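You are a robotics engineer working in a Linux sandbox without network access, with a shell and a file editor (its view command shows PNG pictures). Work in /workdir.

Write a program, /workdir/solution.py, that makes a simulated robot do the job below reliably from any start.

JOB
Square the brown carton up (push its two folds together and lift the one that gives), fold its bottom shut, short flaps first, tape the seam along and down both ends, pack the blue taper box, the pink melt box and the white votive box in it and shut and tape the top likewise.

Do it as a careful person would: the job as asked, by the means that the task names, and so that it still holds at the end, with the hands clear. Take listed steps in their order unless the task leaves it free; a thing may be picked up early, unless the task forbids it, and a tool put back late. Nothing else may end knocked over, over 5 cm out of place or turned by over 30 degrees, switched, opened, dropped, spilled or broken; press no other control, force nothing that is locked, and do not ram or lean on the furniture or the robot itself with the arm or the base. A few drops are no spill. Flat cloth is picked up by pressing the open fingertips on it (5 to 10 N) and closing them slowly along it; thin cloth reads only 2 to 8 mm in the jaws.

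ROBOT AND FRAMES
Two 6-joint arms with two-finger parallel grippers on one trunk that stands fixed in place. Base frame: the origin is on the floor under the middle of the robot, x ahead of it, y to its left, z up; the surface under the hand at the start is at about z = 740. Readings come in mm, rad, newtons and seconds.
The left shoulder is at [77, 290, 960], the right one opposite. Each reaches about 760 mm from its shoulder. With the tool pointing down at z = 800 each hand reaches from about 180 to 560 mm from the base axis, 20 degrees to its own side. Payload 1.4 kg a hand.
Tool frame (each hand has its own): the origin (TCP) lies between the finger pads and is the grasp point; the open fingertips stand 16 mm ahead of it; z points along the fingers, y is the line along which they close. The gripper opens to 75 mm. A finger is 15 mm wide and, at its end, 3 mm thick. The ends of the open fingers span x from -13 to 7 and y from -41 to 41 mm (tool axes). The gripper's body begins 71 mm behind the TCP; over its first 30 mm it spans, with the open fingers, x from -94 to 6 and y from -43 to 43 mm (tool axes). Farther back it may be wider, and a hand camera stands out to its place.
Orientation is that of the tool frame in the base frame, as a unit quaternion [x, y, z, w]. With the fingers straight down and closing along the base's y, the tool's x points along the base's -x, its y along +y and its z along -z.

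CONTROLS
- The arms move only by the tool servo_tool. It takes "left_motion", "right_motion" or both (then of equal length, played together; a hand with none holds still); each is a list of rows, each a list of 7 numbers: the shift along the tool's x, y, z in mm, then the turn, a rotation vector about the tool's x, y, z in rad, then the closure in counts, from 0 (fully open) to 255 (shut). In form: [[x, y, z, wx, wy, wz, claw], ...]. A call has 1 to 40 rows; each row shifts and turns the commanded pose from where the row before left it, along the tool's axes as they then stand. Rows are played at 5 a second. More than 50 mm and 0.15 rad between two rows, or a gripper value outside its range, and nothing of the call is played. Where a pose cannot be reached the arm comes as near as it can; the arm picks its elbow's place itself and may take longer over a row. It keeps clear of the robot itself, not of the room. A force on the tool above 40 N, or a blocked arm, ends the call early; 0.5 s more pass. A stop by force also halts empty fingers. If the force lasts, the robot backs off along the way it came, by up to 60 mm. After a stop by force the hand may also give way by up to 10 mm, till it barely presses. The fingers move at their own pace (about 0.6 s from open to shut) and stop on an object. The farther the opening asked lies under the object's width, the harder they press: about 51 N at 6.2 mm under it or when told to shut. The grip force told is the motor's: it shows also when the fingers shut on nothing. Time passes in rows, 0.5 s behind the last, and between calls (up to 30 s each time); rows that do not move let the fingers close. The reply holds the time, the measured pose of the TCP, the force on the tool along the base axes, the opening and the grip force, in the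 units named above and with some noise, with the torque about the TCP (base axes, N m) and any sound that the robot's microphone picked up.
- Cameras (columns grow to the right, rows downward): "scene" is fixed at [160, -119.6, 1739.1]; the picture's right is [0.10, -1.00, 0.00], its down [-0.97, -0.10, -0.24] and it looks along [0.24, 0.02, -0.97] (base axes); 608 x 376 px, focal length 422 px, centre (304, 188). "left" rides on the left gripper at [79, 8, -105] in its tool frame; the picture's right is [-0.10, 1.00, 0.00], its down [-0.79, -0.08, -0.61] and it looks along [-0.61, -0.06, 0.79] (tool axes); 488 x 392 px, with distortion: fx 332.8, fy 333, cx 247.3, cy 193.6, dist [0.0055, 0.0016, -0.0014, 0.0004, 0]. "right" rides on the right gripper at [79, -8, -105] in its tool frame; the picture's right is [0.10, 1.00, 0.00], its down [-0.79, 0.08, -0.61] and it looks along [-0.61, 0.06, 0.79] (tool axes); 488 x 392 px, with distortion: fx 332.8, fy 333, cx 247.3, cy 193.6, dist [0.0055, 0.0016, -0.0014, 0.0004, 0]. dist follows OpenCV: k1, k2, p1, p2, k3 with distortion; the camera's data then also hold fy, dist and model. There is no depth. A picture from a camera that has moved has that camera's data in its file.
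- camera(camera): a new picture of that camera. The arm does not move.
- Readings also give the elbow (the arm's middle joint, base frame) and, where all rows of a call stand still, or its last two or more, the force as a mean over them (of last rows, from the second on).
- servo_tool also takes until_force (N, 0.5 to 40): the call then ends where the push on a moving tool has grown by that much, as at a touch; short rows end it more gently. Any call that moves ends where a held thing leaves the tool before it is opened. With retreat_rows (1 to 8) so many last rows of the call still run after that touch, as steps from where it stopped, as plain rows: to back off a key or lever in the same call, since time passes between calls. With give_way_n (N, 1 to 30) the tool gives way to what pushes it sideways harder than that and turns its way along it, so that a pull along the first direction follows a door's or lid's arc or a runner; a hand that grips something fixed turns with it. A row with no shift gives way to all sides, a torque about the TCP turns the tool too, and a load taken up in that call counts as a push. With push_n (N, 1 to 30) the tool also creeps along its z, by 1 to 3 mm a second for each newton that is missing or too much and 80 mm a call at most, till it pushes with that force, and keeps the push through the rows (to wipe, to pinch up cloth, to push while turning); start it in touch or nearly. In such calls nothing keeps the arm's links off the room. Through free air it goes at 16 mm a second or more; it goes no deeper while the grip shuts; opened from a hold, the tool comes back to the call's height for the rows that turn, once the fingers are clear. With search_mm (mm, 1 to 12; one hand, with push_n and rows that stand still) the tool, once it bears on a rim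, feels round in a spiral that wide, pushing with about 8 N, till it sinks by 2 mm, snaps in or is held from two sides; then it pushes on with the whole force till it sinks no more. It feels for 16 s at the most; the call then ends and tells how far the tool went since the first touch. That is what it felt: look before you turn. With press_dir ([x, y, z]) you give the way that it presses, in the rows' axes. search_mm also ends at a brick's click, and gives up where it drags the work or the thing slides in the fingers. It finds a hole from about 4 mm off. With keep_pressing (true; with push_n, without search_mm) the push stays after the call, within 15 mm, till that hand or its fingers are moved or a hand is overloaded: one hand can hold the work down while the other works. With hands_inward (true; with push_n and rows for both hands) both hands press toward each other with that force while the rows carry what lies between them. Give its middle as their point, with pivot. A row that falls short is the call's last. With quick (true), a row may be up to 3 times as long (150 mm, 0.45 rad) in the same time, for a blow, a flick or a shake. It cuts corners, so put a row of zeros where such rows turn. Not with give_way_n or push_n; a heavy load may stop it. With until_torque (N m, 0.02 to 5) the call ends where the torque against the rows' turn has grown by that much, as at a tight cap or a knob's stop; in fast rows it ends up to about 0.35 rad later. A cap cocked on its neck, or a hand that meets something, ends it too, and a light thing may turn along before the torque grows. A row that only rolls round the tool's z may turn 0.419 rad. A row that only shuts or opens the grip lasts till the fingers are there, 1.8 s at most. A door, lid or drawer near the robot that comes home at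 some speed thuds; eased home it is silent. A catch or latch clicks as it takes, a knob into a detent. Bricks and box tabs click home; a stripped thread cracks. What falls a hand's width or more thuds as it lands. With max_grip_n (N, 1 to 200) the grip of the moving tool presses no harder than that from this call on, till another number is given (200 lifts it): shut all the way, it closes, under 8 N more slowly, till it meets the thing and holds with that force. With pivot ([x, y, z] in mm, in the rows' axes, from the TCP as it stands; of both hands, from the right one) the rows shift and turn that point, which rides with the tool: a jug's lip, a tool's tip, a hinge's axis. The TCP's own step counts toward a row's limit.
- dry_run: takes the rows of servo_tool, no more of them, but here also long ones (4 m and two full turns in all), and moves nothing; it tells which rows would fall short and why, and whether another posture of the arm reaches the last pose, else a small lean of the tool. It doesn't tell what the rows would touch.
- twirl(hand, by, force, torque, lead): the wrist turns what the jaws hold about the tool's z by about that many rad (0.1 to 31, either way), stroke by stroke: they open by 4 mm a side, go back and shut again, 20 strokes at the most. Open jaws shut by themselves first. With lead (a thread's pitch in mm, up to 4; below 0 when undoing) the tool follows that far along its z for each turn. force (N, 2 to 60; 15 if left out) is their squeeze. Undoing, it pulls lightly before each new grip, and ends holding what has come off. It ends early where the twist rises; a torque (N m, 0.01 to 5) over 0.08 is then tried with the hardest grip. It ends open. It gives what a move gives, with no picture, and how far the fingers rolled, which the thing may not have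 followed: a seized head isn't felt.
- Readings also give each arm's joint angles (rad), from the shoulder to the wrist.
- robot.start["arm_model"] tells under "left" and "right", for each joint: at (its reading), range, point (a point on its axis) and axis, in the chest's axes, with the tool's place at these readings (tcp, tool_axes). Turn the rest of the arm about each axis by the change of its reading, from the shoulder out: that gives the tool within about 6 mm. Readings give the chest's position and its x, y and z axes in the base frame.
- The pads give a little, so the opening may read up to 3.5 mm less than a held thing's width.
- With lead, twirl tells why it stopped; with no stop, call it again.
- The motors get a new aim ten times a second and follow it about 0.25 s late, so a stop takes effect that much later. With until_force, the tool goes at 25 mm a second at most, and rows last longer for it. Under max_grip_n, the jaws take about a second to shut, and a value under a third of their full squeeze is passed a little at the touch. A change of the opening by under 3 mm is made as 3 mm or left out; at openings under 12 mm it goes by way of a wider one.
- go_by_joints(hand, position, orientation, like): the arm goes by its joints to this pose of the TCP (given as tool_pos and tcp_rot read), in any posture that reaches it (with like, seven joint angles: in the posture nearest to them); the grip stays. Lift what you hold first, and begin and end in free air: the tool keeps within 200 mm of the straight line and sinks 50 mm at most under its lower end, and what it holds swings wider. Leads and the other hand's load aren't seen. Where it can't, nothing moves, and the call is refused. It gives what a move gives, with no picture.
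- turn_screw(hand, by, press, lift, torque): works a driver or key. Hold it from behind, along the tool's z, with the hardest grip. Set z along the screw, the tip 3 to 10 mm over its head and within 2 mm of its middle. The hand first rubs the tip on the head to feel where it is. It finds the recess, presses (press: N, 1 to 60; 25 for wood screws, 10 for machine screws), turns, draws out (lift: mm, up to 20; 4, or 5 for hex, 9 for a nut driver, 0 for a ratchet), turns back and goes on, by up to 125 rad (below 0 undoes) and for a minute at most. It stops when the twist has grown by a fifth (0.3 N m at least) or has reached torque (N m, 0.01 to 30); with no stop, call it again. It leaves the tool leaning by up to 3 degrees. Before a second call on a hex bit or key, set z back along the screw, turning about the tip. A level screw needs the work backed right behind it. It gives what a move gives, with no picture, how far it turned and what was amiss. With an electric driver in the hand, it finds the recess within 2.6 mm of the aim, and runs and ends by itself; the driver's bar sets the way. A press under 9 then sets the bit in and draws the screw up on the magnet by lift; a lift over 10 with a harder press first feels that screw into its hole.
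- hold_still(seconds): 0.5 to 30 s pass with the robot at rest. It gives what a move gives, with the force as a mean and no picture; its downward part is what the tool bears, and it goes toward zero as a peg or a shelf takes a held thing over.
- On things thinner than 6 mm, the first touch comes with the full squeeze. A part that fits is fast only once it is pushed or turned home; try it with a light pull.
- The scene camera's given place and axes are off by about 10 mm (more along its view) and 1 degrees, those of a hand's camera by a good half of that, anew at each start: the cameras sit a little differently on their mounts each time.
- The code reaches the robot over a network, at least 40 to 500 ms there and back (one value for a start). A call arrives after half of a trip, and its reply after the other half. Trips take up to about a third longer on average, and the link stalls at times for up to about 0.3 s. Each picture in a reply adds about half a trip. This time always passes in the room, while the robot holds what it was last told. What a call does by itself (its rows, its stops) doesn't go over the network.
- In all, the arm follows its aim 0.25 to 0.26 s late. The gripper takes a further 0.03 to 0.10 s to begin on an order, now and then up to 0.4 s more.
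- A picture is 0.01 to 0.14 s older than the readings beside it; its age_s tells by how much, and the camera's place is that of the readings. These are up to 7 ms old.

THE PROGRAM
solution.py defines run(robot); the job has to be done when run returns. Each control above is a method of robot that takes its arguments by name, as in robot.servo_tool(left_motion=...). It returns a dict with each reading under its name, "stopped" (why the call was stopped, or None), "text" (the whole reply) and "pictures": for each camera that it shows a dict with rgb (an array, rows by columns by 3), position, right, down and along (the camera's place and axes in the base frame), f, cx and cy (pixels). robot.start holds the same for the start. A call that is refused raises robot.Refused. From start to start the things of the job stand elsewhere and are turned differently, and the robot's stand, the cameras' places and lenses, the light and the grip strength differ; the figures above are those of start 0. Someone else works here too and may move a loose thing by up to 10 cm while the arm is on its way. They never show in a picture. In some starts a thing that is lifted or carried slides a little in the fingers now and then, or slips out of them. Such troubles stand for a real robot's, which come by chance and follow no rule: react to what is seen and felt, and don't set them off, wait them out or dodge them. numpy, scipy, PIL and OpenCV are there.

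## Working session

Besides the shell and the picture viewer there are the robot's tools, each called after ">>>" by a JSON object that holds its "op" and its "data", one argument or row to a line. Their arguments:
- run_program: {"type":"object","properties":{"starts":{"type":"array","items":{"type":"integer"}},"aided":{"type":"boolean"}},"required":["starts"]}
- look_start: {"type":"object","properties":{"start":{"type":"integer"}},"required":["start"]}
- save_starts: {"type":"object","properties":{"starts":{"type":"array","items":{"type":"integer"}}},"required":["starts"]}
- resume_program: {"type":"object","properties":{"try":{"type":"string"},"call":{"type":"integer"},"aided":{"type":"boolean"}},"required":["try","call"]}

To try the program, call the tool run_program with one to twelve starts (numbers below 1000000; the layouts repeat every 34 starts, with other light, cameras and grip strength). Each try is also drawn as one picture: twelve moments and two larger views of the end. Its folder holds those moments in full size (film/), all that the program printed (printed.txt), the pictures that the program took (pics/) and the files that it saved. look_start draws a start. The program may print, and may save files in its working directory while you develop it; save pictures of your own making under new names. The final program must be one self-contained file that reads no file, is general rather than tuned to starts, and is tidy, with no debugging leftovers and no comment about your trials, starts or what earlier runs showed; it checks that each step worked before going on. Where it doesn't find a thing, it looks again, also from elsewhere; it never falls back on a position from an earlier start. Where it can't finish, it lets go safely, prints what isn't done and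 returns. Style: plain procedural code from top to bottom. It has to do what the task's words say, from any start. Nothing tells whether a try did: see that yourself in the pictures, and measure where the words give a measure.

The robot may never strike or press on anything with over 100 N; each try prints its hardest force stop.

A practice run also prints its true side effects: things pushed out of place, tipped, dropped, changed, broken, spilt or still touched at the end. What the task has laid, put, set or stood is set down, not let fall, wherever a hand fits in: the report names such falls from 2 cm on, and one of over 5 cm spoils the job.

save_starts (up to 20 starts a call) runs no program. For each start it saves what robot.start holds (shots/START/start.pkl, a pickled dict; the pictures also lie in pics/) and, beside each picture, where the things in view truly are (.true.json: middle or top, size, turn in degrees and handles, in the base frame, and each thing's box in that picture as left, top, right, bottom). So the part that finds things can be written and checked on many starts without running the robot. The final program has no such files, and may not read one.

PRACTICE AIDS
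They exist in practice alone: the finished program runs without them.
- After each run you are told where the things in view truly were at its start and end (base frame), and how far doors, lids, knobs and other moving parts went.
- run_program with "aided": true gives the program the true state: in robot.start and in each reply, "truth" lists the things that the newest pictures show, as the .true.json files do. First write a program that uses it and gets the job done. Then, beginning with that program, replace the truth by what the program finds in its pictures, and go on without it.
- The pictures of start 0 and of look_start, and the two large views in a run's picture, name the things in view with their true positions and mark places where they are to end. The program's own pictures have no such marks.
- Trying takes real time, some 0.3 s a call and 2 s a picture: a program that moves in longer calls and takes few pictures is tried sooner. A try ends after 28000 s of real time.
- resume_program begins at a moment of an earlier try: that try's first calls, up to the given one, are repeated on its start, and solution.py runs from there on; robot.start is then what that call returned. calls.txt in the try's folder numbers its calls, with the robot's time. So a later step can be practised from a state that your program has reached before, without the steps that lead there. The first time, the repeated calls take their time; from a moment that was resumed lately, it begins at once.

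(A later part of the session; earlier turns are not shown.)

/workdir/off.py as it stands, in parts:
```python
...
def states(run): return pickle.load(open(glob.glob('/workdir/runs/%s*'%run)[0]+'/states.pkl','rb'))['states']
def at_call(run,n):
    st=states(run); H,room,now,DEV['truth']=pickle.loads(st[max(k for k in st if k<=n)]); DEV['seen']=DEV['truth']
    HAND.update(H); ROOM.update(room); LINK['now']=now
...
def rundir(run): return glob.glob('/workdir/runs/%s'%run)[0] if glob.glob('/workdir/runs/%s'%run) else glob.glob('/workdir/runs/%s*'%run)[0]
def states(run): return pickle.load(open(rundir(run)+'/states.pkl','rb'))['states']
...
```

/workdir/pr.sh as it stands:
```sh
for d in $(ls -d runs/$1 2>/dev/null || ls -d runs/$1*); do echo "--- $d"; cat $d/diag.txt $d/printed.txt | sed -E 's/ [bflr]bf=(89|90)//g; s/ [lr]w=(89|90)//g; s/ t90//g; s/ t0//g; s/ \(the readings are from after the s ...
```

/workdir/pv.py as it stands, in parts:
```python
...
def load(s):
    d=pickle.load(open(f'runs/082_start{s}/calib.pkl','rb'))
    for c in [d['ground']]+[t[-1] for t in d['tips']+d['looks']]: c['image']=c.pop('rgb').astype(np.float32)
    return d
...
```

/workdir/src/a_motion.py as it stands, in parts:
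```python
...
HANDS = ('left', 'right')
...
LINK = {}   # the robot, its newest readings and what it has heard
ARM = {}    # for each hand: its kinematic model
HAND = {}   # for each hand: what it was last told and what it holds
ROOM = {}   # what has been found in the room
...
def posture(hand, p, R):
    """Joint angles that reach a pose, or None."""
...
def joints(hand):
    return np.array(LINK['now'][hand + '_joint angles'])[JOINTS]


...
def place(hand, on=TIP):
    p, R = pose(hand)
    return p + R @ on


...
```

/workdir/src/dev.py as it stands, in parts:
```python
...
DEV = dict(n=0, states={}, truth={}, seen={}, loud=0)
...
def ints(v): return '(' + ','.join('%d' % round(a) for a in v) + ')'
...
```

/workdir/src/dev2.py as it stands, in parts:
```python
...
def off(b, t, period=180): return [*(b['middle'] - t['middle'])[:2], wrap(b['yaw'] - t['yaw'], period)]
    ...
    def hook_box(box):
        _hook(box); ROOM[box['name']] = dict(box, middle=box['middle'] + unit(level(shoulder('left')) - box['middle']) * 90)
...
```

>>> {"op": "run_program", "data": {
  "starts": [1,2,4,5,9,11,13,16,22,23,26,30],
  "aided": true
}}

```text
start 1: the program ran to its end; ended at 1269 s after 550 calls; force stops 0; side effects: none; picture: runs/091_start1/film.png
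truly, at the start (base frame, mm): brown carton middle [354.0, -190.0, 742.0], turned -69.0 degrees; blue taper box middle [305.0, 115.0, 753.0], turned -13.0 degrees; brown carton inside top [312.0, -206.0, 818.0], turned -69.0 degrees; pink melt box middle [280.0, -3.0, 757.0], turned 1.0 degrees; white votive box middle [475.0, 58.0, 760.0], turned -121.0 degrees; pink wax bloom middle [348.0, 294.0, 766.0], turned 95.0 degrees; purple wax rosette middle [348.0, 236.0, 766.0], turned 132.0 degrees; concrete candle trough middle [428.0, 490.0, 763.0], turned -90.0 degrees; brown carton left bottom flap middle [263.0, -192.0, 748.0], turned to 0.0 degrees (shut 90.0, open 0.0); brown carton front bottom flap middle [271.0, -221.0, 742.0], turned to 0.0 degrees (shut 90.0, open 0.0); teal wax rosette middle [408.0, 236.0, 766.0], turned -154.0 degrees; brown carton left wall middle [343.0, -162.0, 748.0], turned to 2.0 degrees (shut 90.0, open 0.0); plant board middle [408.0, 265.0, 750.0], turned -90.0 degrees; tall wax cactus middle [468.0, 265.0, 782.0], turned -117.0 degrees; brown carton back bottom flap middle [324.0, -362.0, 751.0], turned to 0.0 degrees (shut 90.0, open 0.0); brown carton back wall middle [407.0, -330.0, 751.0], turned to 178.0 degrees (shut 90.0, open 0.0)
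truly, at the end (base frame, mm): brown carton middle [521.0, 35.0, 866.0], turned 176.0 degrees; blue taper box middle [270.0, 539.0, 753.0], turned 90.0 degrees; brown carton inside top [515.0, -41.0, 911.0], turned 176.0 degrees; pink melt box middle [272.0, 379.0, 757.0], turned 90.0 degrees; white votive box middle [271.0, 238.0, 760.0], turned 90.0 degrees
truly, parts that move: brown carton left bottom flap turns from 90 (shut) to 0 (open) degrees: 0 at the start, 0 to 165 on the way, 97.2 at the end; brown carton front bottom flap turns from 90 (shut) to 0 (open) degrees: 0 at the start, -0.2 to 90.5 on the way, 90.2 at the end; brown carton left wall turns from 90 (shut) to 0 (open) degrees: 2 at the start, 2 to 135.1 on the way, 87.4 at the end; brown carton back bottom flap turns from 90 (shut) to 0 (open) degrees: 0 at the start, -18.7 to 90.5 on the way, 89.5 at the end; brown carton back wall turns from 90 (shut) to 0 (open) degrees: 178 at the start, 45 to 178 on the way, 92.6 at the end; brown carton left top flap turns from 90 (shut) to 0 (open) degrees: 0 at the start, 0 to 0 on the way, 0 at the end; brown carton front top flap turns from 90 (shut) to 0 (open) degrees: 0 at the start, -3 to 8.2 on the way, 0.2 at the end; brown carton back top flap turns from 90 (shut) to 0 (open) degrees: 0 at the start, -2.7 to 6.7 on the way, -0.3 at the end
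GAVE UP at 14 turn the carton over the carton did not roll over [8, 8, 8, 8, 10, 10, 14, 14, 14, 14]

start 2: the program ran to its end; ended at 934 s after 379 calls; force stops 1, the hardest at 40 N; side effects: none; picture: runs/091_start2/film.png
truly, at the start (base frame, mm): blue taper box middle [456.0, 144.0, 753.0], turned 178.0 degrees; brown carton inside top [507.0, -171.0, 818.0], turned -100.0 degrees; pink melt box middle [389.0, 23.0, 757.0], turned -169.0 degrees; white votive box middle [641.0, 47.0, 760.0], turned -28.0 degrees; brown carton front bottom flap middle [463.0, -164.0, 742.0], turned to 0.0 degrees (shut 90.0, open 0.0); brown carton left bottom flap middle [472.0, -135.0, 748.0], turned to 0.0 degrees (shut 90.0, open 0.0); brown carton back bottom flap middle [438.0, -311.0, 751.0], turned to 0.0 degrees (shut 90.0, open 0.0); concrete candle trough middle [528.0, 490.0, 763.0], turned -90.0 degrees; pink wax bloom middle [448.0, 294.0, 766.0], turned 95.0 degrees; brown carton left wall middle [556.0, -149.0, 748.0], turned to 2.0 degrees (shut 90.0, open 0.0); yellow wax bloom middle [448.0, 686.0, 766.0], turned -53.0 degrees; brown carton back wall middle [526.0, -326.0, 751.0], turned to 178.0 degrees (shut 90.0, open 0.0); purple wax rosette middle [448.0, 236.0, 766.0], turned 132.0 degrees; wooden tube wick middle [508.0, 686.0, 771.0], turned -90.0 degrees; plant board middle [508.0, 265.0, 750.0], turned -90.0 degrees; teal wax rosette middle [508.0, 236.0, 766.0], turned -154.0 degrees
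truly, at the end (base frame, mm): brown carton middle [533.0, -27.0, 866.0], turned 155.0 degrees; blue taper box middle [364.0, 534.0, 753.0], turned -89.0 degrees; brown carton inside top [500.0, -96.0, 911.0], turned 155.0 degrees; pink melt box middle [367.0, 372.0, 757.0], turned -89.0 degrees; white votive box middle [364.0, 234.0, 760.0], turned -89.0 degrees
truly, parts that move: brown carton front bottom flap turns from 90 (shut) to 0 (open) degrees: 0 at the start, -0.2 to 73.3 on the way, 30.3 at the end; brown carton left bottom flap turns from 90 (shut) to 0 (open) degrees: 0 at the start, -0.2 to 161.2 on the way, 91.3 at the end; brown carton back bottom flap turns from 90 (shut) to 0 (open) degrees: 0 at the start, -16.8 to 63.9 on the way, 19.1 at the end; brown carton left wall turns from 90 (shut) to 0 (open) degrees: 2 at the start, 2 to 135 on the way, 87.4 at the end; brown carton back wall turns from 90 (shut) to 0 (open) degrees: 178 at the start, 45 to 178 on the way, 92.6 at the end; brown carton left top flap turns from 90 (shut) to 0 (open) degrees: 0 at the start, 0 to 0 on the way, 0 at the end; brown carton front top flap turns from 90 (shut) to 0 (open) degrees: 0 at the start, -7.8 to 9.4 on the way, -1.5 at the end; brown carton back top flap turns from 90 (shut) to 0 (open) degrees: 0 at the start, -21.4 to 8.4 on the way, -7.1 at the end
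GAVE UP at 13 tape the bottom a pose is out of reach [13, 13, 13, 13]

start 4: the program ran to its end; ended at 224 s after 82 calls; force stops 0; side effects: none; picture: runs/091_start4/film.png
truly, at the start (base frame, mm): brown carton middle [513.0, -79.0, 742.0], turned -83.0 degrees; blue taper box middle [479.0, 277.0, 753.0], turned -178.0 degrees; brown carton inside top [468.0, -84.0, 818.0], turned -83.0 degrees; pink melt box middle [455.0, 144.0, 757.0], turned -8.0 degrees; white votive box middle [728.0, 294.0, 760.0], turned 58.0 degrees; pink wax bloom middle [498.0, 444.0, 766.0], turned 95.0 degrees; brown carton left bottom flap middle [425.0, -59.0, 748.0], turned to 0.0 degrees (shut 90.0, open 0.0); brown carton front bottom flap middle [424.0, -89.0, 742.0], turned to 0.0 degrees (shut 90.0, open 0.0); purple wax rosette middle [498.0, 386.0, 766.0], turned 132.0 degrees; concrete candle trough middle [578.0, 640.0, 763.0], turned -90.0 degrees; brown carton back bottom flap middle [442.0, -238.0, 751.0], turned to 0.0 degrees (shut 90.0, open 0.0); brown carton left wall middle [509.0, -49.0, 748.0], turned to 2.0 degrees (shut 90.0, open 0.0); plant board middle [558.0, 415.0, 750.0], turned -90.0 degrees; teal wax rosette middle [558.0, 386.0, 766.0], turned -154.0 degrees; brown carton right bottom flap middle [449.0, -267.0, 744.0], turned to -0.0 degrees (shut 90.0, open 0.0); tall wax cactus middle [618.0, 415.0, 782.0], turned -117.0 degrees
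truly, at the end (base frame, mm): brown carton middle [513.0, -79.0, 742.0], turned -83.0 degrees; blue taper box middle [404.0, 646.0, 753.0], turned -90.0 degrees; brown carton inside top [468.0, -84.0, 818.0], turned -83.0 degrees; pink melt box middle [406.0, 487.0, 757.0], turned 91.0 degrees; white votive box middle [728.0, 294.0, 760.0], turned 58.0 degrees
truly, parts that move: brown carton left bottom flap turns from 90 (shut) to 0 (open) degrees: 0 at the start, 0 to 0 on the way, 0 at the end; brown carton front bottom flap turns from 90 (shut) to 0 (open) degrees: 0 at the start, 0 to 0 on the way, 0 at the end; brown carton back bottom flap turns from 90 (shut) to 0 (open) degrees: 0 at the start, 0 to 0 on the way, 0 at the end; brown carton left wall turns from 90 (shut) to 0 (open) degrees: 2 at the start, 2 to 2 on the way, 2 at the end; brown carton right bottom flap turns from 90 (shut) to 0 (open) degrees: -0 at the start, -0 to -0 on the way, -0 at the end; brown carton left top flap turns from 90 (shut) to 0 (open) degrees: 0 at the start, 0 to 0 on the way, 0 at the end; brown carton front top flap turns from 90 (shut) to 0 (open) degrees: 0 at the start, 0 to 0 on the way, 0 at the end; brown carton back wall turns from 90 (shut) to 0 (open) degrees: 178 at the start, 178 to 178 on the way, 178 at the end
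GAVE UP at 4 put a box aside a pose is out of reach [4, 4, 4]

start 5: the program ran to its end; ended at 1211 s after 438 calls; force stops 0; side effects: none; picture: runs/091_start5/film.png
truly, at the start (base frame, mm): brown carton middle [428.0, -58.0, 742.0], turned -73.0 degrees; blue taper box middle [564.0, 310.0, 753.0], turned 2.0 degrees; brown carton inside top [386.0, -71.0, 818.0], turned -73.0 degrees; pink melt box middle [342.0, 209.0, 757.0], turned -169.0 degrees; white votive box middle [554.0, 181.0, 760.0], turned -54.0 degrees; purple wax rosette middle [398.0, 386.0, 766.0], turned 132.0 degrees; teal wax rosette middle [458.0, 386.0, 766.0], turned -154.0 degrees; brown carton left bottom flap middle [338.0, -54.0, 748.0], turned to 0.0 degrees (shut 90.0, open 0.0); brown carton front bottom flap middle [343.0, -84.0, 742.0], turned to 0.0 degrees (shut 90.0, open 0.0); brown carton back bottom flap middle [388.0, -227.0, 751.0], turned to 0.0 degrees (shut 90.0, open 0.0); pink wax bloom middle [398.0, 444.0, 766.0], turned 95.0 degrees; brown carton left wall middle [419.0, -29.0, 748.0], turned to 2.0 degrees (shut 90.0, open 0.0); tall wax cactus middle [518.0, 415.0, 782.0], turned -117.0 degrees; plant board middle [458.0, 415.0, 750.0], turned -90.0 degrees; brown carton back wall middle [472.0, -201.0, 751.0], turned to 178.0 degrees (shut 90.0, open 0.0); brown carton left top flap middle [501.0, -4.0, 748.0], turned to 0.0 degrees (shut 90.0, open 0.0)
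truly, at the end (base frame, mm): brown carton middle [509.0, 37.0, 866.0], turned 180.0 degrees; blue taper box middle [303.0, 511.0, 753.0], turned 90.0 degrees; brown carton inside top [509.0, -39.0, 911.0], turned 180.0 degrees; pink melt box middle [301.0, 666.0, 757.0], turned -90.0 degrees; white votive box middle [306.0, 342.0, 760.0], turned 90.0 degrees
truly, parts that move: brown carton left bottom flap turns from 90 (shut) to 0 (open) degrees: 0 at the start, 0 to 160.2 on the way, 91.3 at the end; brown carton front bottom flap turns from 90 (shut) to 0 (open) degrees: 0 at the start, -0.2 to 90.2 on the way, 89.8 at the end; brown carton back bottom flap turns from 90 (shut) to 0 (open) degrees: 0 at the start, -17.4 to 90.4 on the way, 89 at the end; brown carton left wall turns from 90 (shut) to 0 (open) degrees: 2 at the start, 2 to 135 on the way, 87.5 at the end; brown carton back wall turns from 90 (shut) to 0 (open) degrees: 178 at the start, 45 to 178 on the way, 92.5 at the end; brown carton left top flap turns from 90 (shut) to 0 (open) degrees: 0 at the start, 0 to 0 on the way, 0 at the end; brown carton front top flap turns from 90 (shut) to 0 (open) degrees: 0 at the start, -3.5 to 4.9 on the way, 0.1 at the end; brown carton back top flap turns from 90 (shut) to 0 (open) degrees: 0 at the start, -3 to 5.2 on the way, -0.2 at the end
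GAVE UP at 14 turn the carton over the carton did not roll over [14, 14, 14, 14]

start 9: the program ran to its end; ended at 183 s after 71 calls; force stops 0; side effects: none; picture: runs/091_start9/film.png
truly, at the start (base frame, mm): blue taper box middle [640.0, 112.0, 753.0], turned -19.0 degrees; brown carton inside top [481.0, -128.0, 818.0], turned -100.0 degrees; pink melt box middle [482.0, 111.0, 757.0], turned 6.0 degrees; white votive box middle [683.0, 4.0, 760.0], turned 2.0 degrees; brown carton back bottom flap middle [411.0, -268.0, 751.0], turned to 0.0 degrees (shut 90.0, open 0.0); brown carton front bottom flap middle [437.0, -120.0, 742.0], turned to 0.0 degrees (shut 90.0, open 0.0); brown carton left bottom flap middle [446.0, -91.0, 748.0], turned to 0.0 degrees (shut 90.0, open 0.0); brown carton back wall middle [498.0, -283.0, 751.0], turned to 178.0 degrees (shut 90.0, open 0.0); brown carton left wall middle [530.0, -106.0, 748.0], turned to 2.0 degrees (shut 90.0, open 0.0); purple wax rosette middle [498.0, 236.0, 766.0], turned 132.0 degrees; brown carton back top flap middle [586.0, -299.0, 751.0], turned to 0.0 degrees (shut 90.0, open 0.0); pink wax bloom middle [498.0, 294.0, 766.0], turned 95.0 degrees; brown carton front top flap middle [612.0, -152.0, 742.0], turned to 0.0 degrees (shut 90.0, open 0.0); brown carton left top flap middle [613.0, -121.0, 748.0], turned to 0.0 degrees (shut 90.0, open 0.0); teal wax rosette middle [558.0, 236.0, 766.0], turned -154.0 degrees; plant board middle [558.0, 265.0, 750.0], turned -90.0 degrees
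truly, at the end (base frame, mm): brown carton middle [524.0, -136.0, 742.0], turned -100.0 degrees; blue taper box middle [640.0, 112.0, 753.0], turned -19.0 degrees; brown carton inside top [481.0, -128.0, 818.0], turned -100.0 degrees; pink melt box middle [416.0, 565.0, 757.0], turned 89.0 degrees; white votive box middle [683.0, 4.0, 760.0], turned 2.0 degrees
truly, parts that move: brown carton back bottom flap turns from 90 (shut) to 0 (open) degrees: 0 at the start, 0 to 0 on the way, 0 at the end; brown carton front bottom flap turns from 90 (shut) to 0 (open) degrees: 0 at the start, 0 to 0 on the way, 0 at the end; brown carton left bottom flap turns from 90 (shut) to 0 (open) degrees: 0 at the start, 0 to 0 on the way, 0 at the end; brown carton back wall turns from 90 (shut) to 0 (open) degrees: 178 at the start, 178 to 178 on the way, 178 at the end; brown carton left wall turns from 90 (shut) to 0 (open) degrees: 2 at the start, 2 to 2 on the way, 2 at the end; brown carton back top flap turns from 90 (shut) to 0 (open) degrees: 0 at the start, 0 to 0 on the way, 0 at the end; brown carton front top flap turns from 90 (shut) to 0 (open) degrees: 0 at the start, 0 to 0 on the way, 0 at the end; brown carton left top flap turns from 90 (shut) to 0 (open) degrees: 0 at the start, 0 to 0 on the way, 0 at the end
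GAVE UP at 3 put a box aside a pose is out of reach [3, 3, 3]

start 11: the program ran to its end; ended at 650 s after 221 calls; force stops 0; side effects: carton back is still touched; picture: runs/091_start11/film.png
truly, at the start (base frame, mm): brown carton middle [429.0, -194.0, 742.0], turned -86.0 degrees; blue taper box middle [622.0, 74.0, 753.0], turned -148.0 degrees; brown carton inside top [384.0, -197.0, 818.0], turned -86.0 degrees; pink melt box middle [464.0, -10.0, 757.0], turned 149.0 degrees; white votive box middle [620.0, -39.0, 760.0], turned 1.0 degrees; brown carton left bottom flap middle [342.0, -170.0, 748.0], turned to 0.0 degrees (shut 90.0, open 0.0); brown carton front bottom flap middle [340.0, -200.0, 742.0], turned to 0.0 degrees (shut 90.0, open 0.0); brown carton back bottom flap middle [350.0, -349.0, 751.0], turned to 0.0 degrees (shut 90.0, open 0.0); purple wax rosette middle [448.0, 186.0, 766.0], turned 132.0 degrees; brown carton left wall middle [427.0, -164.0, 748.0], turned to 2.0 degrees (shut 90.0, open 0.0); brown carton back wall middle [439.0, -343.0, 751.0], turned to 178.0 degrees (shut 90.0, open 0.0); pink wax bloom middle [448.0, 244.0, 766.0], turned 95.0 degrees; teal wax rosette middle [508.0, 186.0, 766.0], turned -154.0 degrees; brown carton left top flap middle [511.0, -158.0, 748.0], turned to 0.0 degrees (shut 90.0, open 0.0); brown carton front top flap middle [517.0, -188.0, 742.0], turned to 0.0 degrees (shut 90.0, open 0.0); brown carton back top flap middle [527.0, -337.0, 751.0], turned to 0.0 degrees (shut 90.0, open 0.0)
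truly, at the end (base frame, mm): brown carton middle [349.0, -163.0, 881.0], turned 117.0 degrees; brown carton inside top [272.0, -199.0, 906.0], turned 117.0 degrees; white votive box middle [366.0, 223.0, 760.0], turned -90.0 degrees; brown carton back bottom flap middle [189.0, -232.0, 929.0], turned to -6.4 degrees (shut 90.0, open 0.0); brown carton left bottom flap middle [308.0, -291.0, 957.0], turned to 0.2 degrees (shut 90.0, open 0.0)
truly, parts that move: brown carton left bottom flap turns from 90 (shut) to 0 (open) degrees: 0 at the start, 0 to 0.3 on the way, 0.2 at the end; brown carton front bottom flap turns from 90 (shut) to 0 (open) degrees: 0 at the start, -1.3 to 0.1 on the way, -1 at the end; brown carton back bottom flap turns from 90 (shut) to 0 (open) degrees: 0 at the start, -17.8 to 0.4 on the way, -6.4 at the end; brown carton left wall turns from 90 (shut) to 0 (open) degrees: 2 at the start, 2 to 135.1 on the way, 87.7 at the end; brown carton back wall turns from 90 (shut) to 0 (open) degrees: 178 at the start, 45 to 178 on the way, 92.3 at the end; brown carton left top flap turns from 90 (shut) to 0 (open) degrees: 0 at the start, 0 to 0 on the way, 0 at the end; brown carton front top flap turns from 90 (shut) to 0 (open) degrees: 0 at the start, 0 to 4.7 on the way, 1.4 at the end; brown carton back top flap turns from 90 (shut) to 0 (open) degrees: 0 at the start, -0.7 to 3.8 on the way, 1.2 at the end
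GAVE UP at 8 crease that flap the carton was not found [8, 8, 8, 8, 8]

start 13: the program ran to its end; ended at 233 s after 85 calls; force stops 0; side effects: none; picture: runs/091_start13/film.png
truly, at the start (base frame, mm): brown carton middle [528.0, -105.0, 742.0], turned -90.0 degrees; blue taper box middle [458.0, 185.0, 753.0], turned 155.0 degrees; brown carton inside top [483.0, -105.0, 818.0], turned -90.0 degrees; pink melt box middle [473.0, 65.0, 757.0], turned -4.0 degrees; white votive box middle [700.0, 106.0, 760.0], turned 105.0 degrees; brown carton left bottom flap middle [443.0, -75.0, 748.0], turned to 0.0 degrees (shut 90.0, open 0.0); brown carton front bottom flap middle [439.0, -105.0, 742.0], turned to 0.0 degrees (shut 90.0, open 0.0); pink wax bloom middle [498.0, 344.0, 766.0], turned 95.0 degrees; brown carton back bottom flap middle [439.0, -255.0, 751.0], turned to 0.0 degrees (shut 90.0, open 0.0); concrete candle trough middle [578.0, 540.0, 763.0], turned -90.0 degrees; purple wax rosette middle [498.0, 286.0, 766.0], turned 132.0 degrees; brown carton left wall middle [528.0, -75.0, 748.0], turned to 2.0 degrees (shut 90.0, open 0.0); yellow wax bloom middle [498.0, 736.0, 766.0], turned -53.0 degrees; brown carton back wall middle [528.0, -255.0, 751.0], turned to 178.0 degrees (shut 90.0, open 0.0); plant board middle [558.0, 315.0, 750.0], turned -90.0 degrees; teal wax rosette middle [558.0, 286.0, 766.0], turned -154.0 degrees
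truly, at the end (base frame, mm): brown carton middle [528.0, -105.0, 742.0], turned -90.0 degrees; blue taper box middle [406.0, 537.0, 753.0], turned -91.0 degrees; brown carton inside top [483.0, -105.0, 818.0], turned -90.0 degrees; pink melt box middle [411.0, 381.0, 757.0], turned 90.0 degrees; white votive box middle [700.0, 106.0, 760.0], turned 105.0 degrees
truly, parts that move: brown carton left bottom flap turns from 90 (shut) to 0 (open) degrees: 0 at the start, 0 to 0 on the way, 0 at the end; brown carton front bottom flap turns from 90 (shut) to 0 (open) degrees: 0 at the start, 0 to 0 on the way, 0 at the end; brown carton back bottom flap turns from 90 (shut) to 0 (open) degrees: 0 at the start, 0 to 0 on the way, 0 at the end; brown carton left wall turns from 90 (shut) to 0 (open) degrees: 2 at the start, 2 to 2 on the way, 2 at the end; brown carton back wall turns from 90 (shut) to 0 (open) degrees: 178 at the start, 178 to 178 on the way, 178 at the end; brown carton left top flap turns from 90 (shut) to 0 (open) degrees: 0 at the start, 0 to 0 on the way, 0 at the end; brown carton front top flap turns from 90 (shut) to 0 (open) degrees: 0 at the start, 0 to 0 on the way, 0 at the end; brown carton back top flap turns from 90 (shut) to 0 (open) degrees: 0 at the start, 0 to 0 on the way, 0 at the end
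GAVE UP at 4 put a box aside a pose is out of reach [4, 4, 4]

start 16: the program ran to its end; ended at 831 s after 345 calls; force stops 0; side effects: none; picture: runs/091_start16/film.png
truly, at the start (base frame, mm): brown carton middle [498.0, -128.0, 742.0], turned -99.0 degrees; blue taper box middle [429.0, 183.0, 753.0], turned 2.0 degrees; brown carton inside top [454.0, -121.0, 818.0], turned -99.0 degrees; pink melt box middle [395.0, 108.0, 757.0], turned -7.0 degrees; white votive box middle [601.0, 84.0, 760.0], turned 150.0 degrees; brown carton front bottom flap middle [410.0, -114.0, 742.0], turned to 0.0 degrees (shut 90.0, open 0.0); brown carton back bottom flap middle [386.0, -262.0, 751.0], turned to 0.0 degrees (shut 90.0, open 0.0); brown carton left bottom flap middle [419.0, -85.0, 748.0], turned to 0.0 degrees (shut 90.0, open 0.0); brown carton back wall middle [473.0, -276.0, 751.0], turned to 178.0 degrees (shut 90.0, open 0.0); brown carton left wall middle [503.0, -99.0, 748.0], turned to 2.0 degrees (shut 90.0, open 0.0); purple wax rosette middle [448.0, 286.0, 766.0], turned 132.0 degrees; brown carton left top flap middle [587.0, -113.0, 748.0], turned to 0.0 degrees (shut 90.0, open 0.0); brown carton front top flap middle [586.0, -143.0, 742.0], turned to 0.0 degrees (shut 90.0, open 0.0); brown carton back top flap middle [561.0, -291.0, 751.0], turned to 0.0 degrees (shut 90.0, open 0.0); teal wax rosette middle [508.0, 286.0, 766.0], turned -154.0 degrees; pink wax bloom middle [448.0, 344.0, 766.0], turned 95.0 degrees
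truly, at the end (base frame, mm): brown carton middle [551.0, 31.0, 866.0], turned 148.0 degrees; blue taper box middle [358.0, 411.0, 753.0], turned 91.0 degrees; brown carton inside top [510.0, -34.0, 911.0], turned 148.0 degrees; white votive box middle [363.0, 230.0, 760.0], turned 91.0 degrees
truly, parts that move: brown carton front bottom flap turns from 90 (shut) to 0 (open) degrees: 0 at the start, -0.2 to 74.8 on the way, 37.2 at the end; brown carton back bottom flap turns from 90 (shut) to 0 (open) degrees: 0 at the start, -15.7 to 70 on the way, 19.2 at the end; brown carton left bottom flap turns from 90 (shut) to 0 (open) degrees: 0 at the start, 0 to 163.9 on the way, 95.9 at the end; brown carton back wall turns from 90 (shut) to 0 (open) degrees: 178 at the start, 45 to 178 on the way, 92.6 at the end; brown carton left wall turns from 90 (shut) to 0 (open) degrees: 2 at the start, 2 to 135.1 on the way, 87.4 at the end; brown carton left top flap turns from 90 (shut) to 0 (open) degrees: 0 at the start, 0 to 0 on the way, 0 at the end; brown carton front top flap turns from 90 (shut) to 0 (open) degrees: 0 at the start, -2.8 to 11.8 on the way, 1.1 at the end; brown carton back top flap turns from 90 (shut) to 0 (open) degrees: 0 at the start, -15.3 to 6.2 on the way, -3.3 at the end
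GAVE UP at 13 tape the bottom a pose is out of reach [10, 13, 13, 13, 13]

start 22: the program ran to its end; ended at 1171 s after 478 calls; force stops 0; side effects: none; picture: runs/091_start22/film.png
truly, at the start (base frame, mm): brown carton middle [461.0, -20.0, 742.0], turned -94.0 degrees; blue taper box middle [574.0, 238.0, 753.0], turned 0.0 degrees; brown carton inside top [417.0, -17.0, 818.0], turned -94.0 degrees; pink melt box middle [508.0, 168.0, 757.0], turned 2.0 degrees; white votive box middle [434.0, 309.0, 760.0], turned 8.0 degrees; brown carton back bottom flap middle [362.0, -163.0, 751.0], turned to 0.0 degrees (shut 90.0, open 0.0); brown carton front bottom flap middle [373.0, -14.0, 742.0], turned to 0.0 degrees (shut 90.0, open 0.0); brown carton left bottom flap middle [378.0, 16.0, 748.0], turned to 0.0 degrees (shut 90.0, open 0.0); brown carton back wall middle [451.0, -169.0, 751.0], turned to 178.0 degrees (shut 90.0, open 0.0); brown carton left wall middle [463.0, 11.0, 748.0], turned to 2.0 degrees (shut 90.0, open 0.0); purple wax rosette middle [498.0, 386.0, 766.0], turned 132.0 degrees; brown carton back top flap middle [540.0, -175.0, 751.0], turned to 0.0 degrees (shut 90.0, open 0.0); brown carton front top flap middle [550.0, -26.0, 742.0], turned to 0.0 degrees (shut 90.0, open 0.0); brown carton left top flap middle [548.0, 5.0, 748.0], turned to 0.0 degrees (shut 90.0, open 0.0); pink wax bloom middle [498.0, 444.0, 766.0], turned 95.0 degrees; teal wax rosette middle [558.0, 386.0, 766.0], turned -154.0 degrees
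truly, at the end (base frame, mm): brown carton middle [499.0, 33.0, 866.0], turned -180.0 degrees; blue taper box middle [414.0, 360.0, 753.0], turned 90.0 degrees; brown carton inside top [499.0, -44.0, 911.0], turned -180.0 degrees
truly, parts that move: brown carton back bottom flap turns from 90 (shut) to 0 (open) degrees: 0 at the start, -19.8 to 90.5 on the way, 89.4 at the end; brown carton front bottom flap turns from 90 (shut) to 0 (open) degrees: 0 at the start, -1.1 to 90.4 on the way, 90.1 at the end; brown carton left bottom flap turns from 90 (shut) to 0 (open) degrees: 0 at the start, 0 to 163.3 on the way, 93.3 at the end; brown carton back wall turns from 90 (shut) to 0 (open) degrees: 178 at the start, 45 to 178 on the way, 92.6 at the end; brown carton left wall turns from 90 (shut) to 0 (open) degrees: 2 at the start, 2 to 135 on the way, 87.4 at the end; brown carton back top flap turns from 90 (shut) to 0 (open) degrees: 0 at the start, -2.8 to 5.8 on the way, -0.1 at the end; brown carton front top flap turns from 90 (shut) to 0 (open) degrees: 0 at the start, -3.3 to 6.9 on the way, 0.3 at the end; brown carton left top flap turns from 90 (shut) to 0 (open) degrees: 0 at the start, 0 to 0 on the way, 0 at the end
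GAVE UP at 14 turn the carton over the carton did not roll over [8, 8, 14, 14, 14, 14]

start 23: the program ran to its end; ended at 1137 s after 467 calls; force stops 0; side effects: none; picture: runs/091_start23/film.png
truly, at the start (base frame, mm): brown carton middle [411.0, -144.0, 742.0], turned -12.0 degrees; blue taper box middle [391.0, 189.0, 753.0], turned -96.0 degrees; brown carton inside top [402.0, -188.0, 818.0], turned -12.0 degrees; pink melt box middle [538.0, 227.0, 757.0], turned 14.0 degrees; white votive box middle [541.0, 98.0, 760.0], turned -38.0 degrees; brown carton left bottom flap middle [364.0, -221.0, 748.0], turned to 0.0 degrees (shut 90.0, open 0.0); brown carton left wall middle [382.0, -138.0, 748.0], turned to 2.0 degrees (shut 90.0, open 0.0); brown carton front bottom flap middle [392.0, -231.0, 742.0], turned to 0.1 degrees (shut 90.0, open 0.0); brown carton left top flap middle [400.0, -55.0, 748.0], turned to 0.0 degrees (shut 90.0, open 0.0); brown carton front top flap middle [430.0, -57.0, 742.0], turned to 0.0 degrees (shut 90.0, open 0.0); brown carton back bottom flap middle [539.0, -263.0, 751.0], turned to 0.0 degrees (shut 90.0, open 0.0); brown carton back wall middle [558.0, -176.0, 751.0], turned to 178.0 degrees (shut 90.0, open 0.0); brown carton back top flap middle [577.0, -89.0, 751.0], turned to 0.0 degrees (shut 90.0, open 0.0); green tape gun middle [412.0, -443.0, 769.0], turned 6.0 degrees; teal wax rosette middle [408.0, 336.0, 766.0], turned -154.0 degrees; plant board middle [408.0, 365.0, 750.0], turned -90.0 degrees
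truly, at the end (base frame, mm): brown carton middle [503.0, 39.0, 866.0], turned 178.0 degrees; brown carton inside top [501.0, -38.0, 911.0], turned 178.0 degrees
truly, parts that move: brown carton left bottom flap turns from 90 (shut) to 0 (open) degrees: 0 at the start, 0 to 162.8 on the way, 94.6 at the end; brown carton left wall turns from 90 (shut) to 0 (open) degrees: 2 at the start, 2 to 135 on the way, 87.4 at the end; brown carton front bottom flap turns from 90 (shut) to 0 (open) degrees: 0.1 at the start, -0.3 to 90.4 on the way, 90.1 at the end; brown carton left top flap turns from 90 (shut) to 0 (open) degrees: 0 at the start, 0 to 0.3 on the way, 0.1 at the end; brown carton front top flap turns from 90 (shut) to 0 (open) degrees: 0 at the start, -4.1 to 5 on the way, -0.2 at the end; brown carton back bottom flap turns from 90 (shut) to 0 (open) degrees: 0 at the start, -17.1 to 90.4 on the way, 89.4 at the end; brown carton back wall turns from 90 (shut) to 0 (open) degrees: 178 at the start, 45 to 178 on the way, 92.6 at the end; brown carton back top flap turns from 90 (shut) to 0 (open) degrees: 0 at the start, -3 to 5 on the way, -0.3 at the end
GAVE UP at 14 turn the carton over the carton did not roll over [10, 14, 14, 14, 14]

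start 26: the program ran to its end; ended at 1340 s after 530 calls; force stops 0; side effects: none; picture: runs/091_start26/film.png
truly, at the start (base frame, mm): brown carton middle [375.0, -165.0, 742.0], turned 11.0 degrees; blue taper box middle [380.0, 178.0, 753.0], turned -10.0 degrees; brown carton inside top [384.0, -209.0, 818.0], turned 11.0 degrees; pink melt box middle [374.0, 54.0, 757.0], turned -157.0 degrees; white votive box middle [514.0, 77.0, 760.0], turned -174.0 degrees; pink wax bloom middle [398.0, 344.0, 766.0], turned 95.0 degrees; brown carton left wall middle [346.0, -170.0, 748.0], turned to 2.0 degrees (shut 90.0, open 0.0); purple wax rosette middle [398.0, 286.0, 766.0], turned 132.0 degrees; brown carton left top flap middle [330.0, -87.0, 748.0], turned to 0.0 degrees (shut 90.0, open 0.0); brown carton left bottom flap middle [362.0, -254.0, 748.0], turned to 0.0 degrees (shut 90.0, open 0.0); brown carton front top flap middle [359.0, -78.0, 742.0], turned to 0.0 degrees (shut 90.0, open 0.0); brown carton front bottom flap middle [392.0, -252.0, 742.0], turned to 0.0 degrees (shut 90.0, open 0.0); teal wax rosette middle [458.0, 286.0, 766.0], turned -154.0 degrees; plant board middle [458.0, 315.0, 750.0], turned -90.0 degrees; tall wax cactus middle [518.0, 315.0, 782.0], turned -117.0 degrees; concrete candle trough middle [478.0, 540.0, 763.0], turned -90.0 degrees
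truly, at the end (base frame, mm): brown carton middle [508.0, 39.0, 866.0], turned 179.0 degrees; brown carton inside top [506.0, -38.0, 911.0], turned 179.0 degrees; pink melt box middle [313.0, 375.0, 757.0], turned -89.0 degrees; white votive box middle [312.0, 230.0, 760.0], turned 91.0 degrees
truly, parts that move: brown carton left wall turns from 90 (shut) to 0 (open) degrees: 2 at the start, 2 to 135.1 on the way, 87.4 at the end; brown carton left top flap turns from 90 (shut) to 0 (open) degrees: 0 at the start, 0 to 0.4 on the way, 0.1 at the end; brown carton left bottom flap turns from 90 (shut) to 0 (open) degrees: 0 at the start, 0 to 164.7 on the way, 97.2 at the end; brown carton front top flap turns from 90 (shut) to 0 (open) degrees: 0 at the start, -3.3 to 4.8 on the way, -0 at the end; brown carton front bottom flap turns from 90 (shut) to 0 (open) degrees: 0 at the start, -0.8 to 90.5 on the way, 90.1 at the end; brown carton back top flap turns from 90 (shut) to 0 (open) degrees: 0 at the start, -2.9 to 8.5 on the way, 0.1 at the end; brown carton right top flap turns from 90 (shut) to 0 (open) degrees: -0 at the start, -0 to -0 on the way, 0 at the end; brown carton back wall turns from 90 (shut) to 0 (open) degrees: 178 at the start, 45 to 178 on the way, 92.6 at the end
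GAVE UP at 14 turn the carton over the carton did not roll over [8, 8, 8, 10, 14, 14, 14, 14]

start 30: the program ran to its end; ended at 249 s after 82 calls; force stops 0; side effects: none; picture: runs/091_start30/film.png
truly, at the start (base frame, mm): blue taper box middle [449.0, 135.0, 753.0], turned -15.0 degrees; brown carton inside top [342.0, -156.0, 818.0], turned -92.0 degrees; pink melt box middle [346.0, 11.0, 757.0], turned -172.0 degrees; white votive box middle [541.0, 23.0, 760.0], turned 160.0 degrees; concrete candle trough middle [478.0, 490.0, 763.0], turned -90.0 degrees; pink wax bloom middle [398.0, 294.0, 766.0], turned 95.0 degrees; brown carton back bottom flap middle [293.0, -304.0, 751.0], turned to 0.0 degrees (shut 90.0, open 0.0); brown carton back wall middle [381.0, -307.0, 751.0], turned to 178.0 degrees (shut 90.0, open 0.0); brown carton front bottom flap middle [298.0, -154.0, 742.0], turned to 0.0 degrees (shut 90.0, open 0.0); yellow wax bloom middle [398.0, 686.0, 766.0], turned -53.0 degrees; brown carton left bottom flap middle [303.0, -124.0, 748.0], turned to 0.0 degrees (shut 90.0, open 0.0); brown carton left wall middle [388.0, -127.0, 748.0], turned to 2.0 degrees (shut 90.0, open 0.0); purple wax rosette middle [398.0, 236.0, 766.0], turned 132.0 degrees; wooden tube wick middle [458.0, 686.0, 771.0], turned -90.0 degrees; plant board middle [458.0, 265.0, 750.0], turned -90.0 degrees; tall wax cactus middle [518.0, 265.0, 782.0], turned -117.0 degrees
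truly, at the end (base frame, mm): brown carton middle [387.0, -157.0, 742.0], turned -92.0 degrees; blue taper box middle [306.0, 409.0, 753.0], turned 90.0 degrees; brown carton inside top [342.0, -156.0, 818.0], turned -92.0 degrees; pink melt box middle [306.0, 564.0, 757.0], turned -89.0 degrees; white votive box middle [541.0, 23.0, 760.0], turned 160.0 degrees
truly, parts that move: brown carton back bottom flap turns from 90 (shut) to 0 (open) degrees: 0 at the start, 0 to 0 on the way, 0 at the end; brown carton back wall turns from 90 (shut) to 0 (open) degrees: 178 at the start, 178 to 178 on the way, 178 at the end; brown carton front bottom flap turns from 90 (shut) to 0 (open) degrees: 0 at the start, 0 to 0 on the way, 0 at the end; brown carton left bottom flap turns from 90 (shut) to 0 (open) degrees: 0 at the start, 0 to 0 on the way, 0 at the end; brown carton left wall turns from 90 (shut) to 0 (open) degrees: 2 at the start, 2 to 2 on the way, 2 at the end; brown carton left top flap turns from 90 (shut) to 0 (open) degrees: 0 at the start, 0 to 0 on the way, 0 at the end; brown carton front top flap turns from 90 (shut) to 0 (open) degrees: 0 at the start, 0 to 0 on the way, 0 at the end; brown carton back top flap turns from 90 (shut) to 0 (open) degrees: 0 at the start, 0 to 0 on the way, 0 at the end
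GAVE UP at 4 put a box aside a pose is out of reach [4, 4, 4]
```

```bash
cd /workdir; for s in 4 9 30; do G='!!' sh pr.sh 091_start$s | head -2 | tail -1; done; for s in 2 16; do G='!!|stop|block' sh pr.sh 091_start$s | head -4; done; python - <<'E'
exec(open('/workdir/off.py').read())
st=states('091_start5'); old=pickle.load(open(rundir('091_start5')+'/states.pkl','rb'))
ks=[k for k,w in old['where'].items() if w.startswith('turn_over')][:16]
for k in ks:
    if k in st:
        at_call('091_start5',k); t=DEV['truth']['brown carton']; print(k,'root',ints(t['centre']),int(t['yaw']),int(t['tilt']),'L',ints(place('left')),'R',ints(place('right')),ints(LINK['now']['left_ft_force']))
E
```

```text
!! #67 put a box aside: a pose is out of reach put_aside:1492 take_box:1244 hook_box:1230
!! #56 put a box aside: a pose is out of reach put_aside:1492 take_box:1244 hook_box:1230
!! #67 put a box aside: a pose is out of reach put_aside:1492 take_box:1244 hook_box:1230
--- runs/091_start2
!! #292 tape the bottom: a move fell short tape:1571 tape_seam:1387 fly:1358
   #309 take_gun:1313 stopped in row 5 (right hand): the held thing left the tool
!! #311 tape the bottom: stopped in row 5 (right hand): the held thing left the tool; the comma tape:1568 take_gun:1313
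--- runs/091_start16
   #191 grip:368 stopped in row 2 (right hand): the held thing left the tool
!! #193 crease that flap: stopped in row 2 (right hand): the held thing left the tool; the comma crease_short:1527 crease_flap:1156 grip:368
!! #304 tape the bottom: a move fell short tape:1571 tape_seam:1387 fly:1358
316 root (454,36,866) 179 90 L (451,81,885) R (-7,-606,1034) (1,0,3)
317 root (454,36,866) 179 90 L (451,81,884) R (445,-164,885) (0,0,2)
318 root (454,36,866) 179 90 L (449,46,846) R (445,-129,845) (0,0,2)
319 root (454,38,866) 179 90 L (450,35,849) R (446,-117,847) (-2,3,1)
320 root (454,38,866) 179 90 L (450,32,850) R (445,-114,848) (-4,12,1)
321 root (455,37,866) 179 90 L (450,32,894) R (446,-116,893) (6,7,-2)
322 root (447,35,878) 180 87 L (443,32,915) R (443,-116,922) (6,6,-3)
323 root (447,38,888) 178 90 L (446,31,924) R (440,-116,923) (-5,7,0)
324 root (449,38,886) 178 90 L (445,30,922) R (437,-116,923) (-3,8,3)
325 root (449,38,889) 180 91 L (444,31,919) R (440,-117,920) (1,7,2)
326 root (457,38,880) 180 90 L (445,32,907) R (440,-118,909) (1,8,2)
327 root (464,37,866) 179 90 L (446,30,889) R (440,-118,891) (-5,10,6)
328 root (465,37,866) 180 90 L (445,30,885) R (441,-116,888) (-5,14,10)
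329 root (465,38,866) 180 90 L (446,30,880) R (444,-116,879) (-5,13,11)
330 root (467,38,866) 180 90 L (461,37,843) R (445,-120,835) (2,1,0)
331 root (467,38,866) 180 90 L (449,84,863) R (446,-167,868) (0,-2,-3)
```

```bash
cd /workdir; cat > t56.py <<'E'
import sys
exec(open('/workdir/off.py').read())
run,fn=sys.argv[1:3]; a,b=int(sys.argv[3]),int(sys.argv[4])
st=states(run); old=pickle.load(open(rundir(run)+'/states.pkl','rb')); ARM.update(old['arm'])
for k in [k for k,w in old['where'].items() if w.startswith(fn)][a:b]:
    if k in st:
        at_call(run,k); t=DEV['truth']['brown carton']; print(k,'root',ints(t['centre']),int(t['yaw']),int(t['tilt']),*['%s%s F%s'%(h[0].upper(),ints(place(h)),ints(LINK['now'][h+'_ft_force'])) for h in HANDS])
E
python t56.py 090_start7 turn_over 0 7; python t56.py 091_start5 turn_over 2 9; ls runs/091_start5/film | head -20 | paste -sd' '
```

```text
362 root (445,30,866) 179 90 L(439,62,862) F(0,0,2) R(436,-169,864) F(-6,4,0)
363 root (445,30,866) 179 90 L(436,35,815) F(1,2,2) R(433,-139,820) F(-1,0,1)
364 root (447,27,867) 180 90 L(440,27,819) F(0,5,2) R(435,-130,824) F(4,-5,-3)
365 root (447,27,867) 180 90 L(440,25,819) F(1,15,2) R(435,-129,823) F(4,-15,-3)
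366 root (447,30,910) 179 86 L(437,27,864) F(5,10,-5) R(431,-128,879) F(-1,-10,-2)
367 root (448,31,953) 179 84 L(439,26,907) F(0,11,-6) R(434,-128,927) F(-1,-10,-2)
368 root (476,25,947) -178 93 L(440,26,918) F(0,9,2) R(438,-131,919) F(1,-5,0)
318 root (454,36,866) 179 90 L(449,50,839) F(0,0,2) R(445,-131,840) F(0,-1,2)
319 root (454,38,866) 179 90 L(450,40,842) F(-2,3,1) R(446,-120,842) F(5,-2,-1)
320 root (454,38,866) 179 90 L(451,36,843) F(-4,12,1) R(445,-117,843) F(4,-10,-2)
321 root (455,37,866) 179 90 L(451,37,887) F(6,7,-2) R(446,-118,887) F(-1,-7,-4)
322 root (447,35,878) 180 87 L(445,37,907) F(6,6,-3) R(445,-118,918) F(-4,-4,2)
323 root (447,38,888) 178 90 L(448,37,917) F(-5,7,0) R(443,-117,920) F(-4,-4,-2)
324 root (449,38,886) 178 90 L(447,37,916) F(-3,8,3) R(440,-117,921) F(-6,-4,0)
00_0s.png 01_94s.png 02_146s.png 03_339s.png 04_508s.png 05_645s.png 06_795s.png 07_932s.png 08_1024s.png 09_1063s.png 10_1121s.png 11_1211s.png
```

```bash
cd /workdir; for s in 5 22 23 26 1; do echo -n "$s: "; python - <<E
import pickle,re
old=pickle.load(open('runs/091_start$s/states.pkl','rb'))
ks=[k for k,w in old['where'].items() if w.startswith('turn_over')]
T={}
for k in ks:
    if k in old['states']: T[k]=pickle.loads(old['states'][k])[2]['time_s']
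import os
for f in sorted(os.listdir('runs/091_start$s/film')):
    t=int(re.findall(r'_(\d+)s',f)[0]); k=[k for k in T if 0<=T[k]-t<3]
    if k: print(f,ks.index(k[0])%16,end='; ')
print()
E
done; python t56.py 091_start22 turn_over 3 8;  python t56.py 091_start26 turn_over 3 8
```

```text
5: 
22: 
23: 
26: 
1: 
359 root (438,31,866) -180 90 L(431,34,842) F(-6,3,1) R(433,-125,846) F(5,-5,-2)
360 root (439,30,866) 180 90 L(435,30,845) F(-6,12,1) R(433,-123,846) F(2,-11,-2)
361 root (439,29,866) 180 90 L(434,30,891) F(5,9,-1) R(436,-125,889) F(0,-7,-3)
362 root (429,29,881) -179 89 L(428,31,913) F(5,7,-1) R(434,-123,918) F(-5,-4,0)
363 root (425,29,884) -178 90 L(426,31,915) F(-7,7,0) R(434,-124,921) F(-4,-4,1)
411 root (440,38,866) 179 90 L(438,40,843) F(-1,3,2) R(434,-118,844) F(4,-3,-2)
412 root (440,38,866) 179 90 L(438,37,843) F(-2,12,2) R(433,-116,845) F(3,-11,-1)
413 root (441,38,866) 178 90 L(440,38,888) F(6,8,-1) R(436,-116,892) F(1,-7,-3)
414 root (436,38,879) 180 88 L(436,39,911) F(6,7,-2) R(437,-115,918) F(-5,-3,0)
415 root (436,38,885) 176 89 L(438,39,915) F(-5,7,0) R(428,-115,921) F(-5,-4,1)
```

```bash
cd /workdir; sed -n '1230p;1387p' solution.py | cut -c1-150; G='^   #' sh pr.sh 091_start2 | sed -n '1,3p' | cut -c1-220; G='^   #30[0-4]' W=220 sh pr.sh 091_start16; for s in 1 22 26 23; do G='!!.*crease' W=120 sh pr.sh 091_start$s | cut -d' ' -f2,6-; done; G='#(1[6-9]|20)[0-9]' sh pr.sh 091_start11 | head -8
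```

```text
    move(dict(left=[at(0, height + 12), at(0, height - 14), at(far / 2, height - 15), at(far, height - 16),
    fly((96, deck + 6, 36), (wall + 12, deck + 4, 34), (wall + 12, -13, 34))
--- runs/091_start2
   #290 tape_seam:1387 right hand out of reach, approached as far as the arm can: row 7 (row 7: the arm would meet the robot's body; short by 5.0 mm and 0.017 rad)
   #309 take_gun:1313 stopped in row 5 (right hand): the held thing left the tool
--- runs/091_start16
   #303 tape_seam:1387 right hand out of reach, approached as far as the arm can: row 16 (row 16: the arm would meet the robot's body; short by 6.0 mm and 0.0 rad)
runs/091_start1
#156 stopped in row 4 (right hand): the held thing left the tool; the comma crease_short:1527 creas
#171 stopped in row 4 (right hand): the held thing left the tool; the comma crease_short:1527 creas
#186 stopped in row 4 (right hand): the held thing left the tool; the comma crease_short:1527 creas
#202 stopped in row 1 (right hand): the held thing left the tool; the comma crease_short:1527 creas
#256 stopped in row 4 (right hand): the held thing left the tool; the comma crease_short:1527 creas
#272 stopped in row 1 (right hand): the held thing left the tool; the comma crease_short:1527 creas
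runs/091_start22
#158 stopped in row 5 (right hand): the held thing left the tool; the comma crease_short:1527 creas
#174 stopped in row 1 (right hand): the held thing left the tool; the comma crease_short:1527 creas
runs/091_start26
#166 stopped in row 4 (right hand): the held thing left the tool; the comma crease_short:1527 creas
#181 stopped in row 4 (right hand): the held thing left the tool; the comma crease_short:1527 creas
#197 stopped in row 2 (right hand): the held thing left the tool; the comma crease_short:1527 creas
#252 stopped in row 1 (right hand): the held thing left the tool; the comma crease_short:1527 creas
runs/091_start23
#198 stopped in row 2 (right hand): the held thing left the tool; the comma crease_short:1527 creas
--- runs/091_start11
#165 s standing  at(433,-85,125,-8,0,2,0,-1) fit(66,97)
 #166 507s == 7 fold the near short bottom flap root(501,-48,866) y125
#167 s standing  at(433,-84,125,-8,0,2,0,-1) fit(67,97)
 #181 535s == 8 crease that flap root(486,-21,866) y118 bbf=-6 lw=85 rbf=60 rw=85
#183 s standing  at(416,-54,119,-4,60,2,-2,-2) fit(64,93)
   #190 crease_flap:1152 stopped in row 2 (right hand): the held thing left the tool
!! #192 crease that flap: stopped in row 2 (right hand): the held thing left the tool; the comma crease_short:1527 crease_flap:1152
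```

```bash
cd /workdir; cat > t57.py <<'E'
import sys
exec(open('/workdir/off.py').read())
def load(run,n):
    ARM.update(pickle.load(open(rundir(run)+'/states.pkl','rb'))['arm']); at_call(run,n)
if __name__=='__main__':
  for run,n,name in (('091_start4',67,'white'),('091_start9',56,'blue'),('091_start30',67,'white')):
    load(run,n); print(run,ints(ROOM[name]['middle']),ints(np.degrees(joints('left'))))
    def travel(h,w): show([w]); q=posture(h,*w[:2]); HAND[h].update(q=q,goal=w[:2]) if q is not None else print('NONE')
    def show(ws):
        for w in ws:
            q=posture('left',*w[:2]); print('   ',ints(w[0]),None if q is None else ints(np.degrees(q)))
    def move(ways,**k): show(ways['left'])
    hook_box(ROOM[name])
E
python t57.py
```

```text
091_start4 (727,300,740) (0,75,30,32,93,91)
    (742,276,836) (-1,76,30,33,93,91)
    (756,292,794) (-9,94,37,-25,32,-104)
    (751,274,777) (0,84,30,24,94,91)
    (691,281,779) (-1,78,30,47,93,89)
    (630,288,780) (-2,76,30,64,93,88)
    (637,287,805) (-2,73,30,64,93,88)
    (634,287,855) (-2,67,30,68,92,88)
091_start9 (644,112,740) (12,73,28,57,90,85)
    (645,145,826) (12,71,30,58,91,85)
    (652,152,793) (11,74,31,53,91,84)
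    (657,170,753) (-1,84,75,-58,16,-104)
    (609,105,767) (16,76,31,59,91,89)
    (565,58,766) (22,76,31,65,91,95)
    (570,64,792) (21,73,31,67,91,94)
    (568,62,842) (22,67,31,71,91,95)
091_start30 (538,24,740) (25,71,28,57,88,91)
    (599,1,840) (25,70,30,56,89,91)
    (608,-3,807) (25,74,30,51,89,91)
    (608,-3,781) (25,76,31,49,89,91)
    (570,11,780) (25,73,34,58,89,91)
    (536,42,766) (12,70,102,-62,16,-104)
    (538,21,806) (25,71,31,70,89,91)
    (535,23,856) (25,63,36,71,89,91)
```

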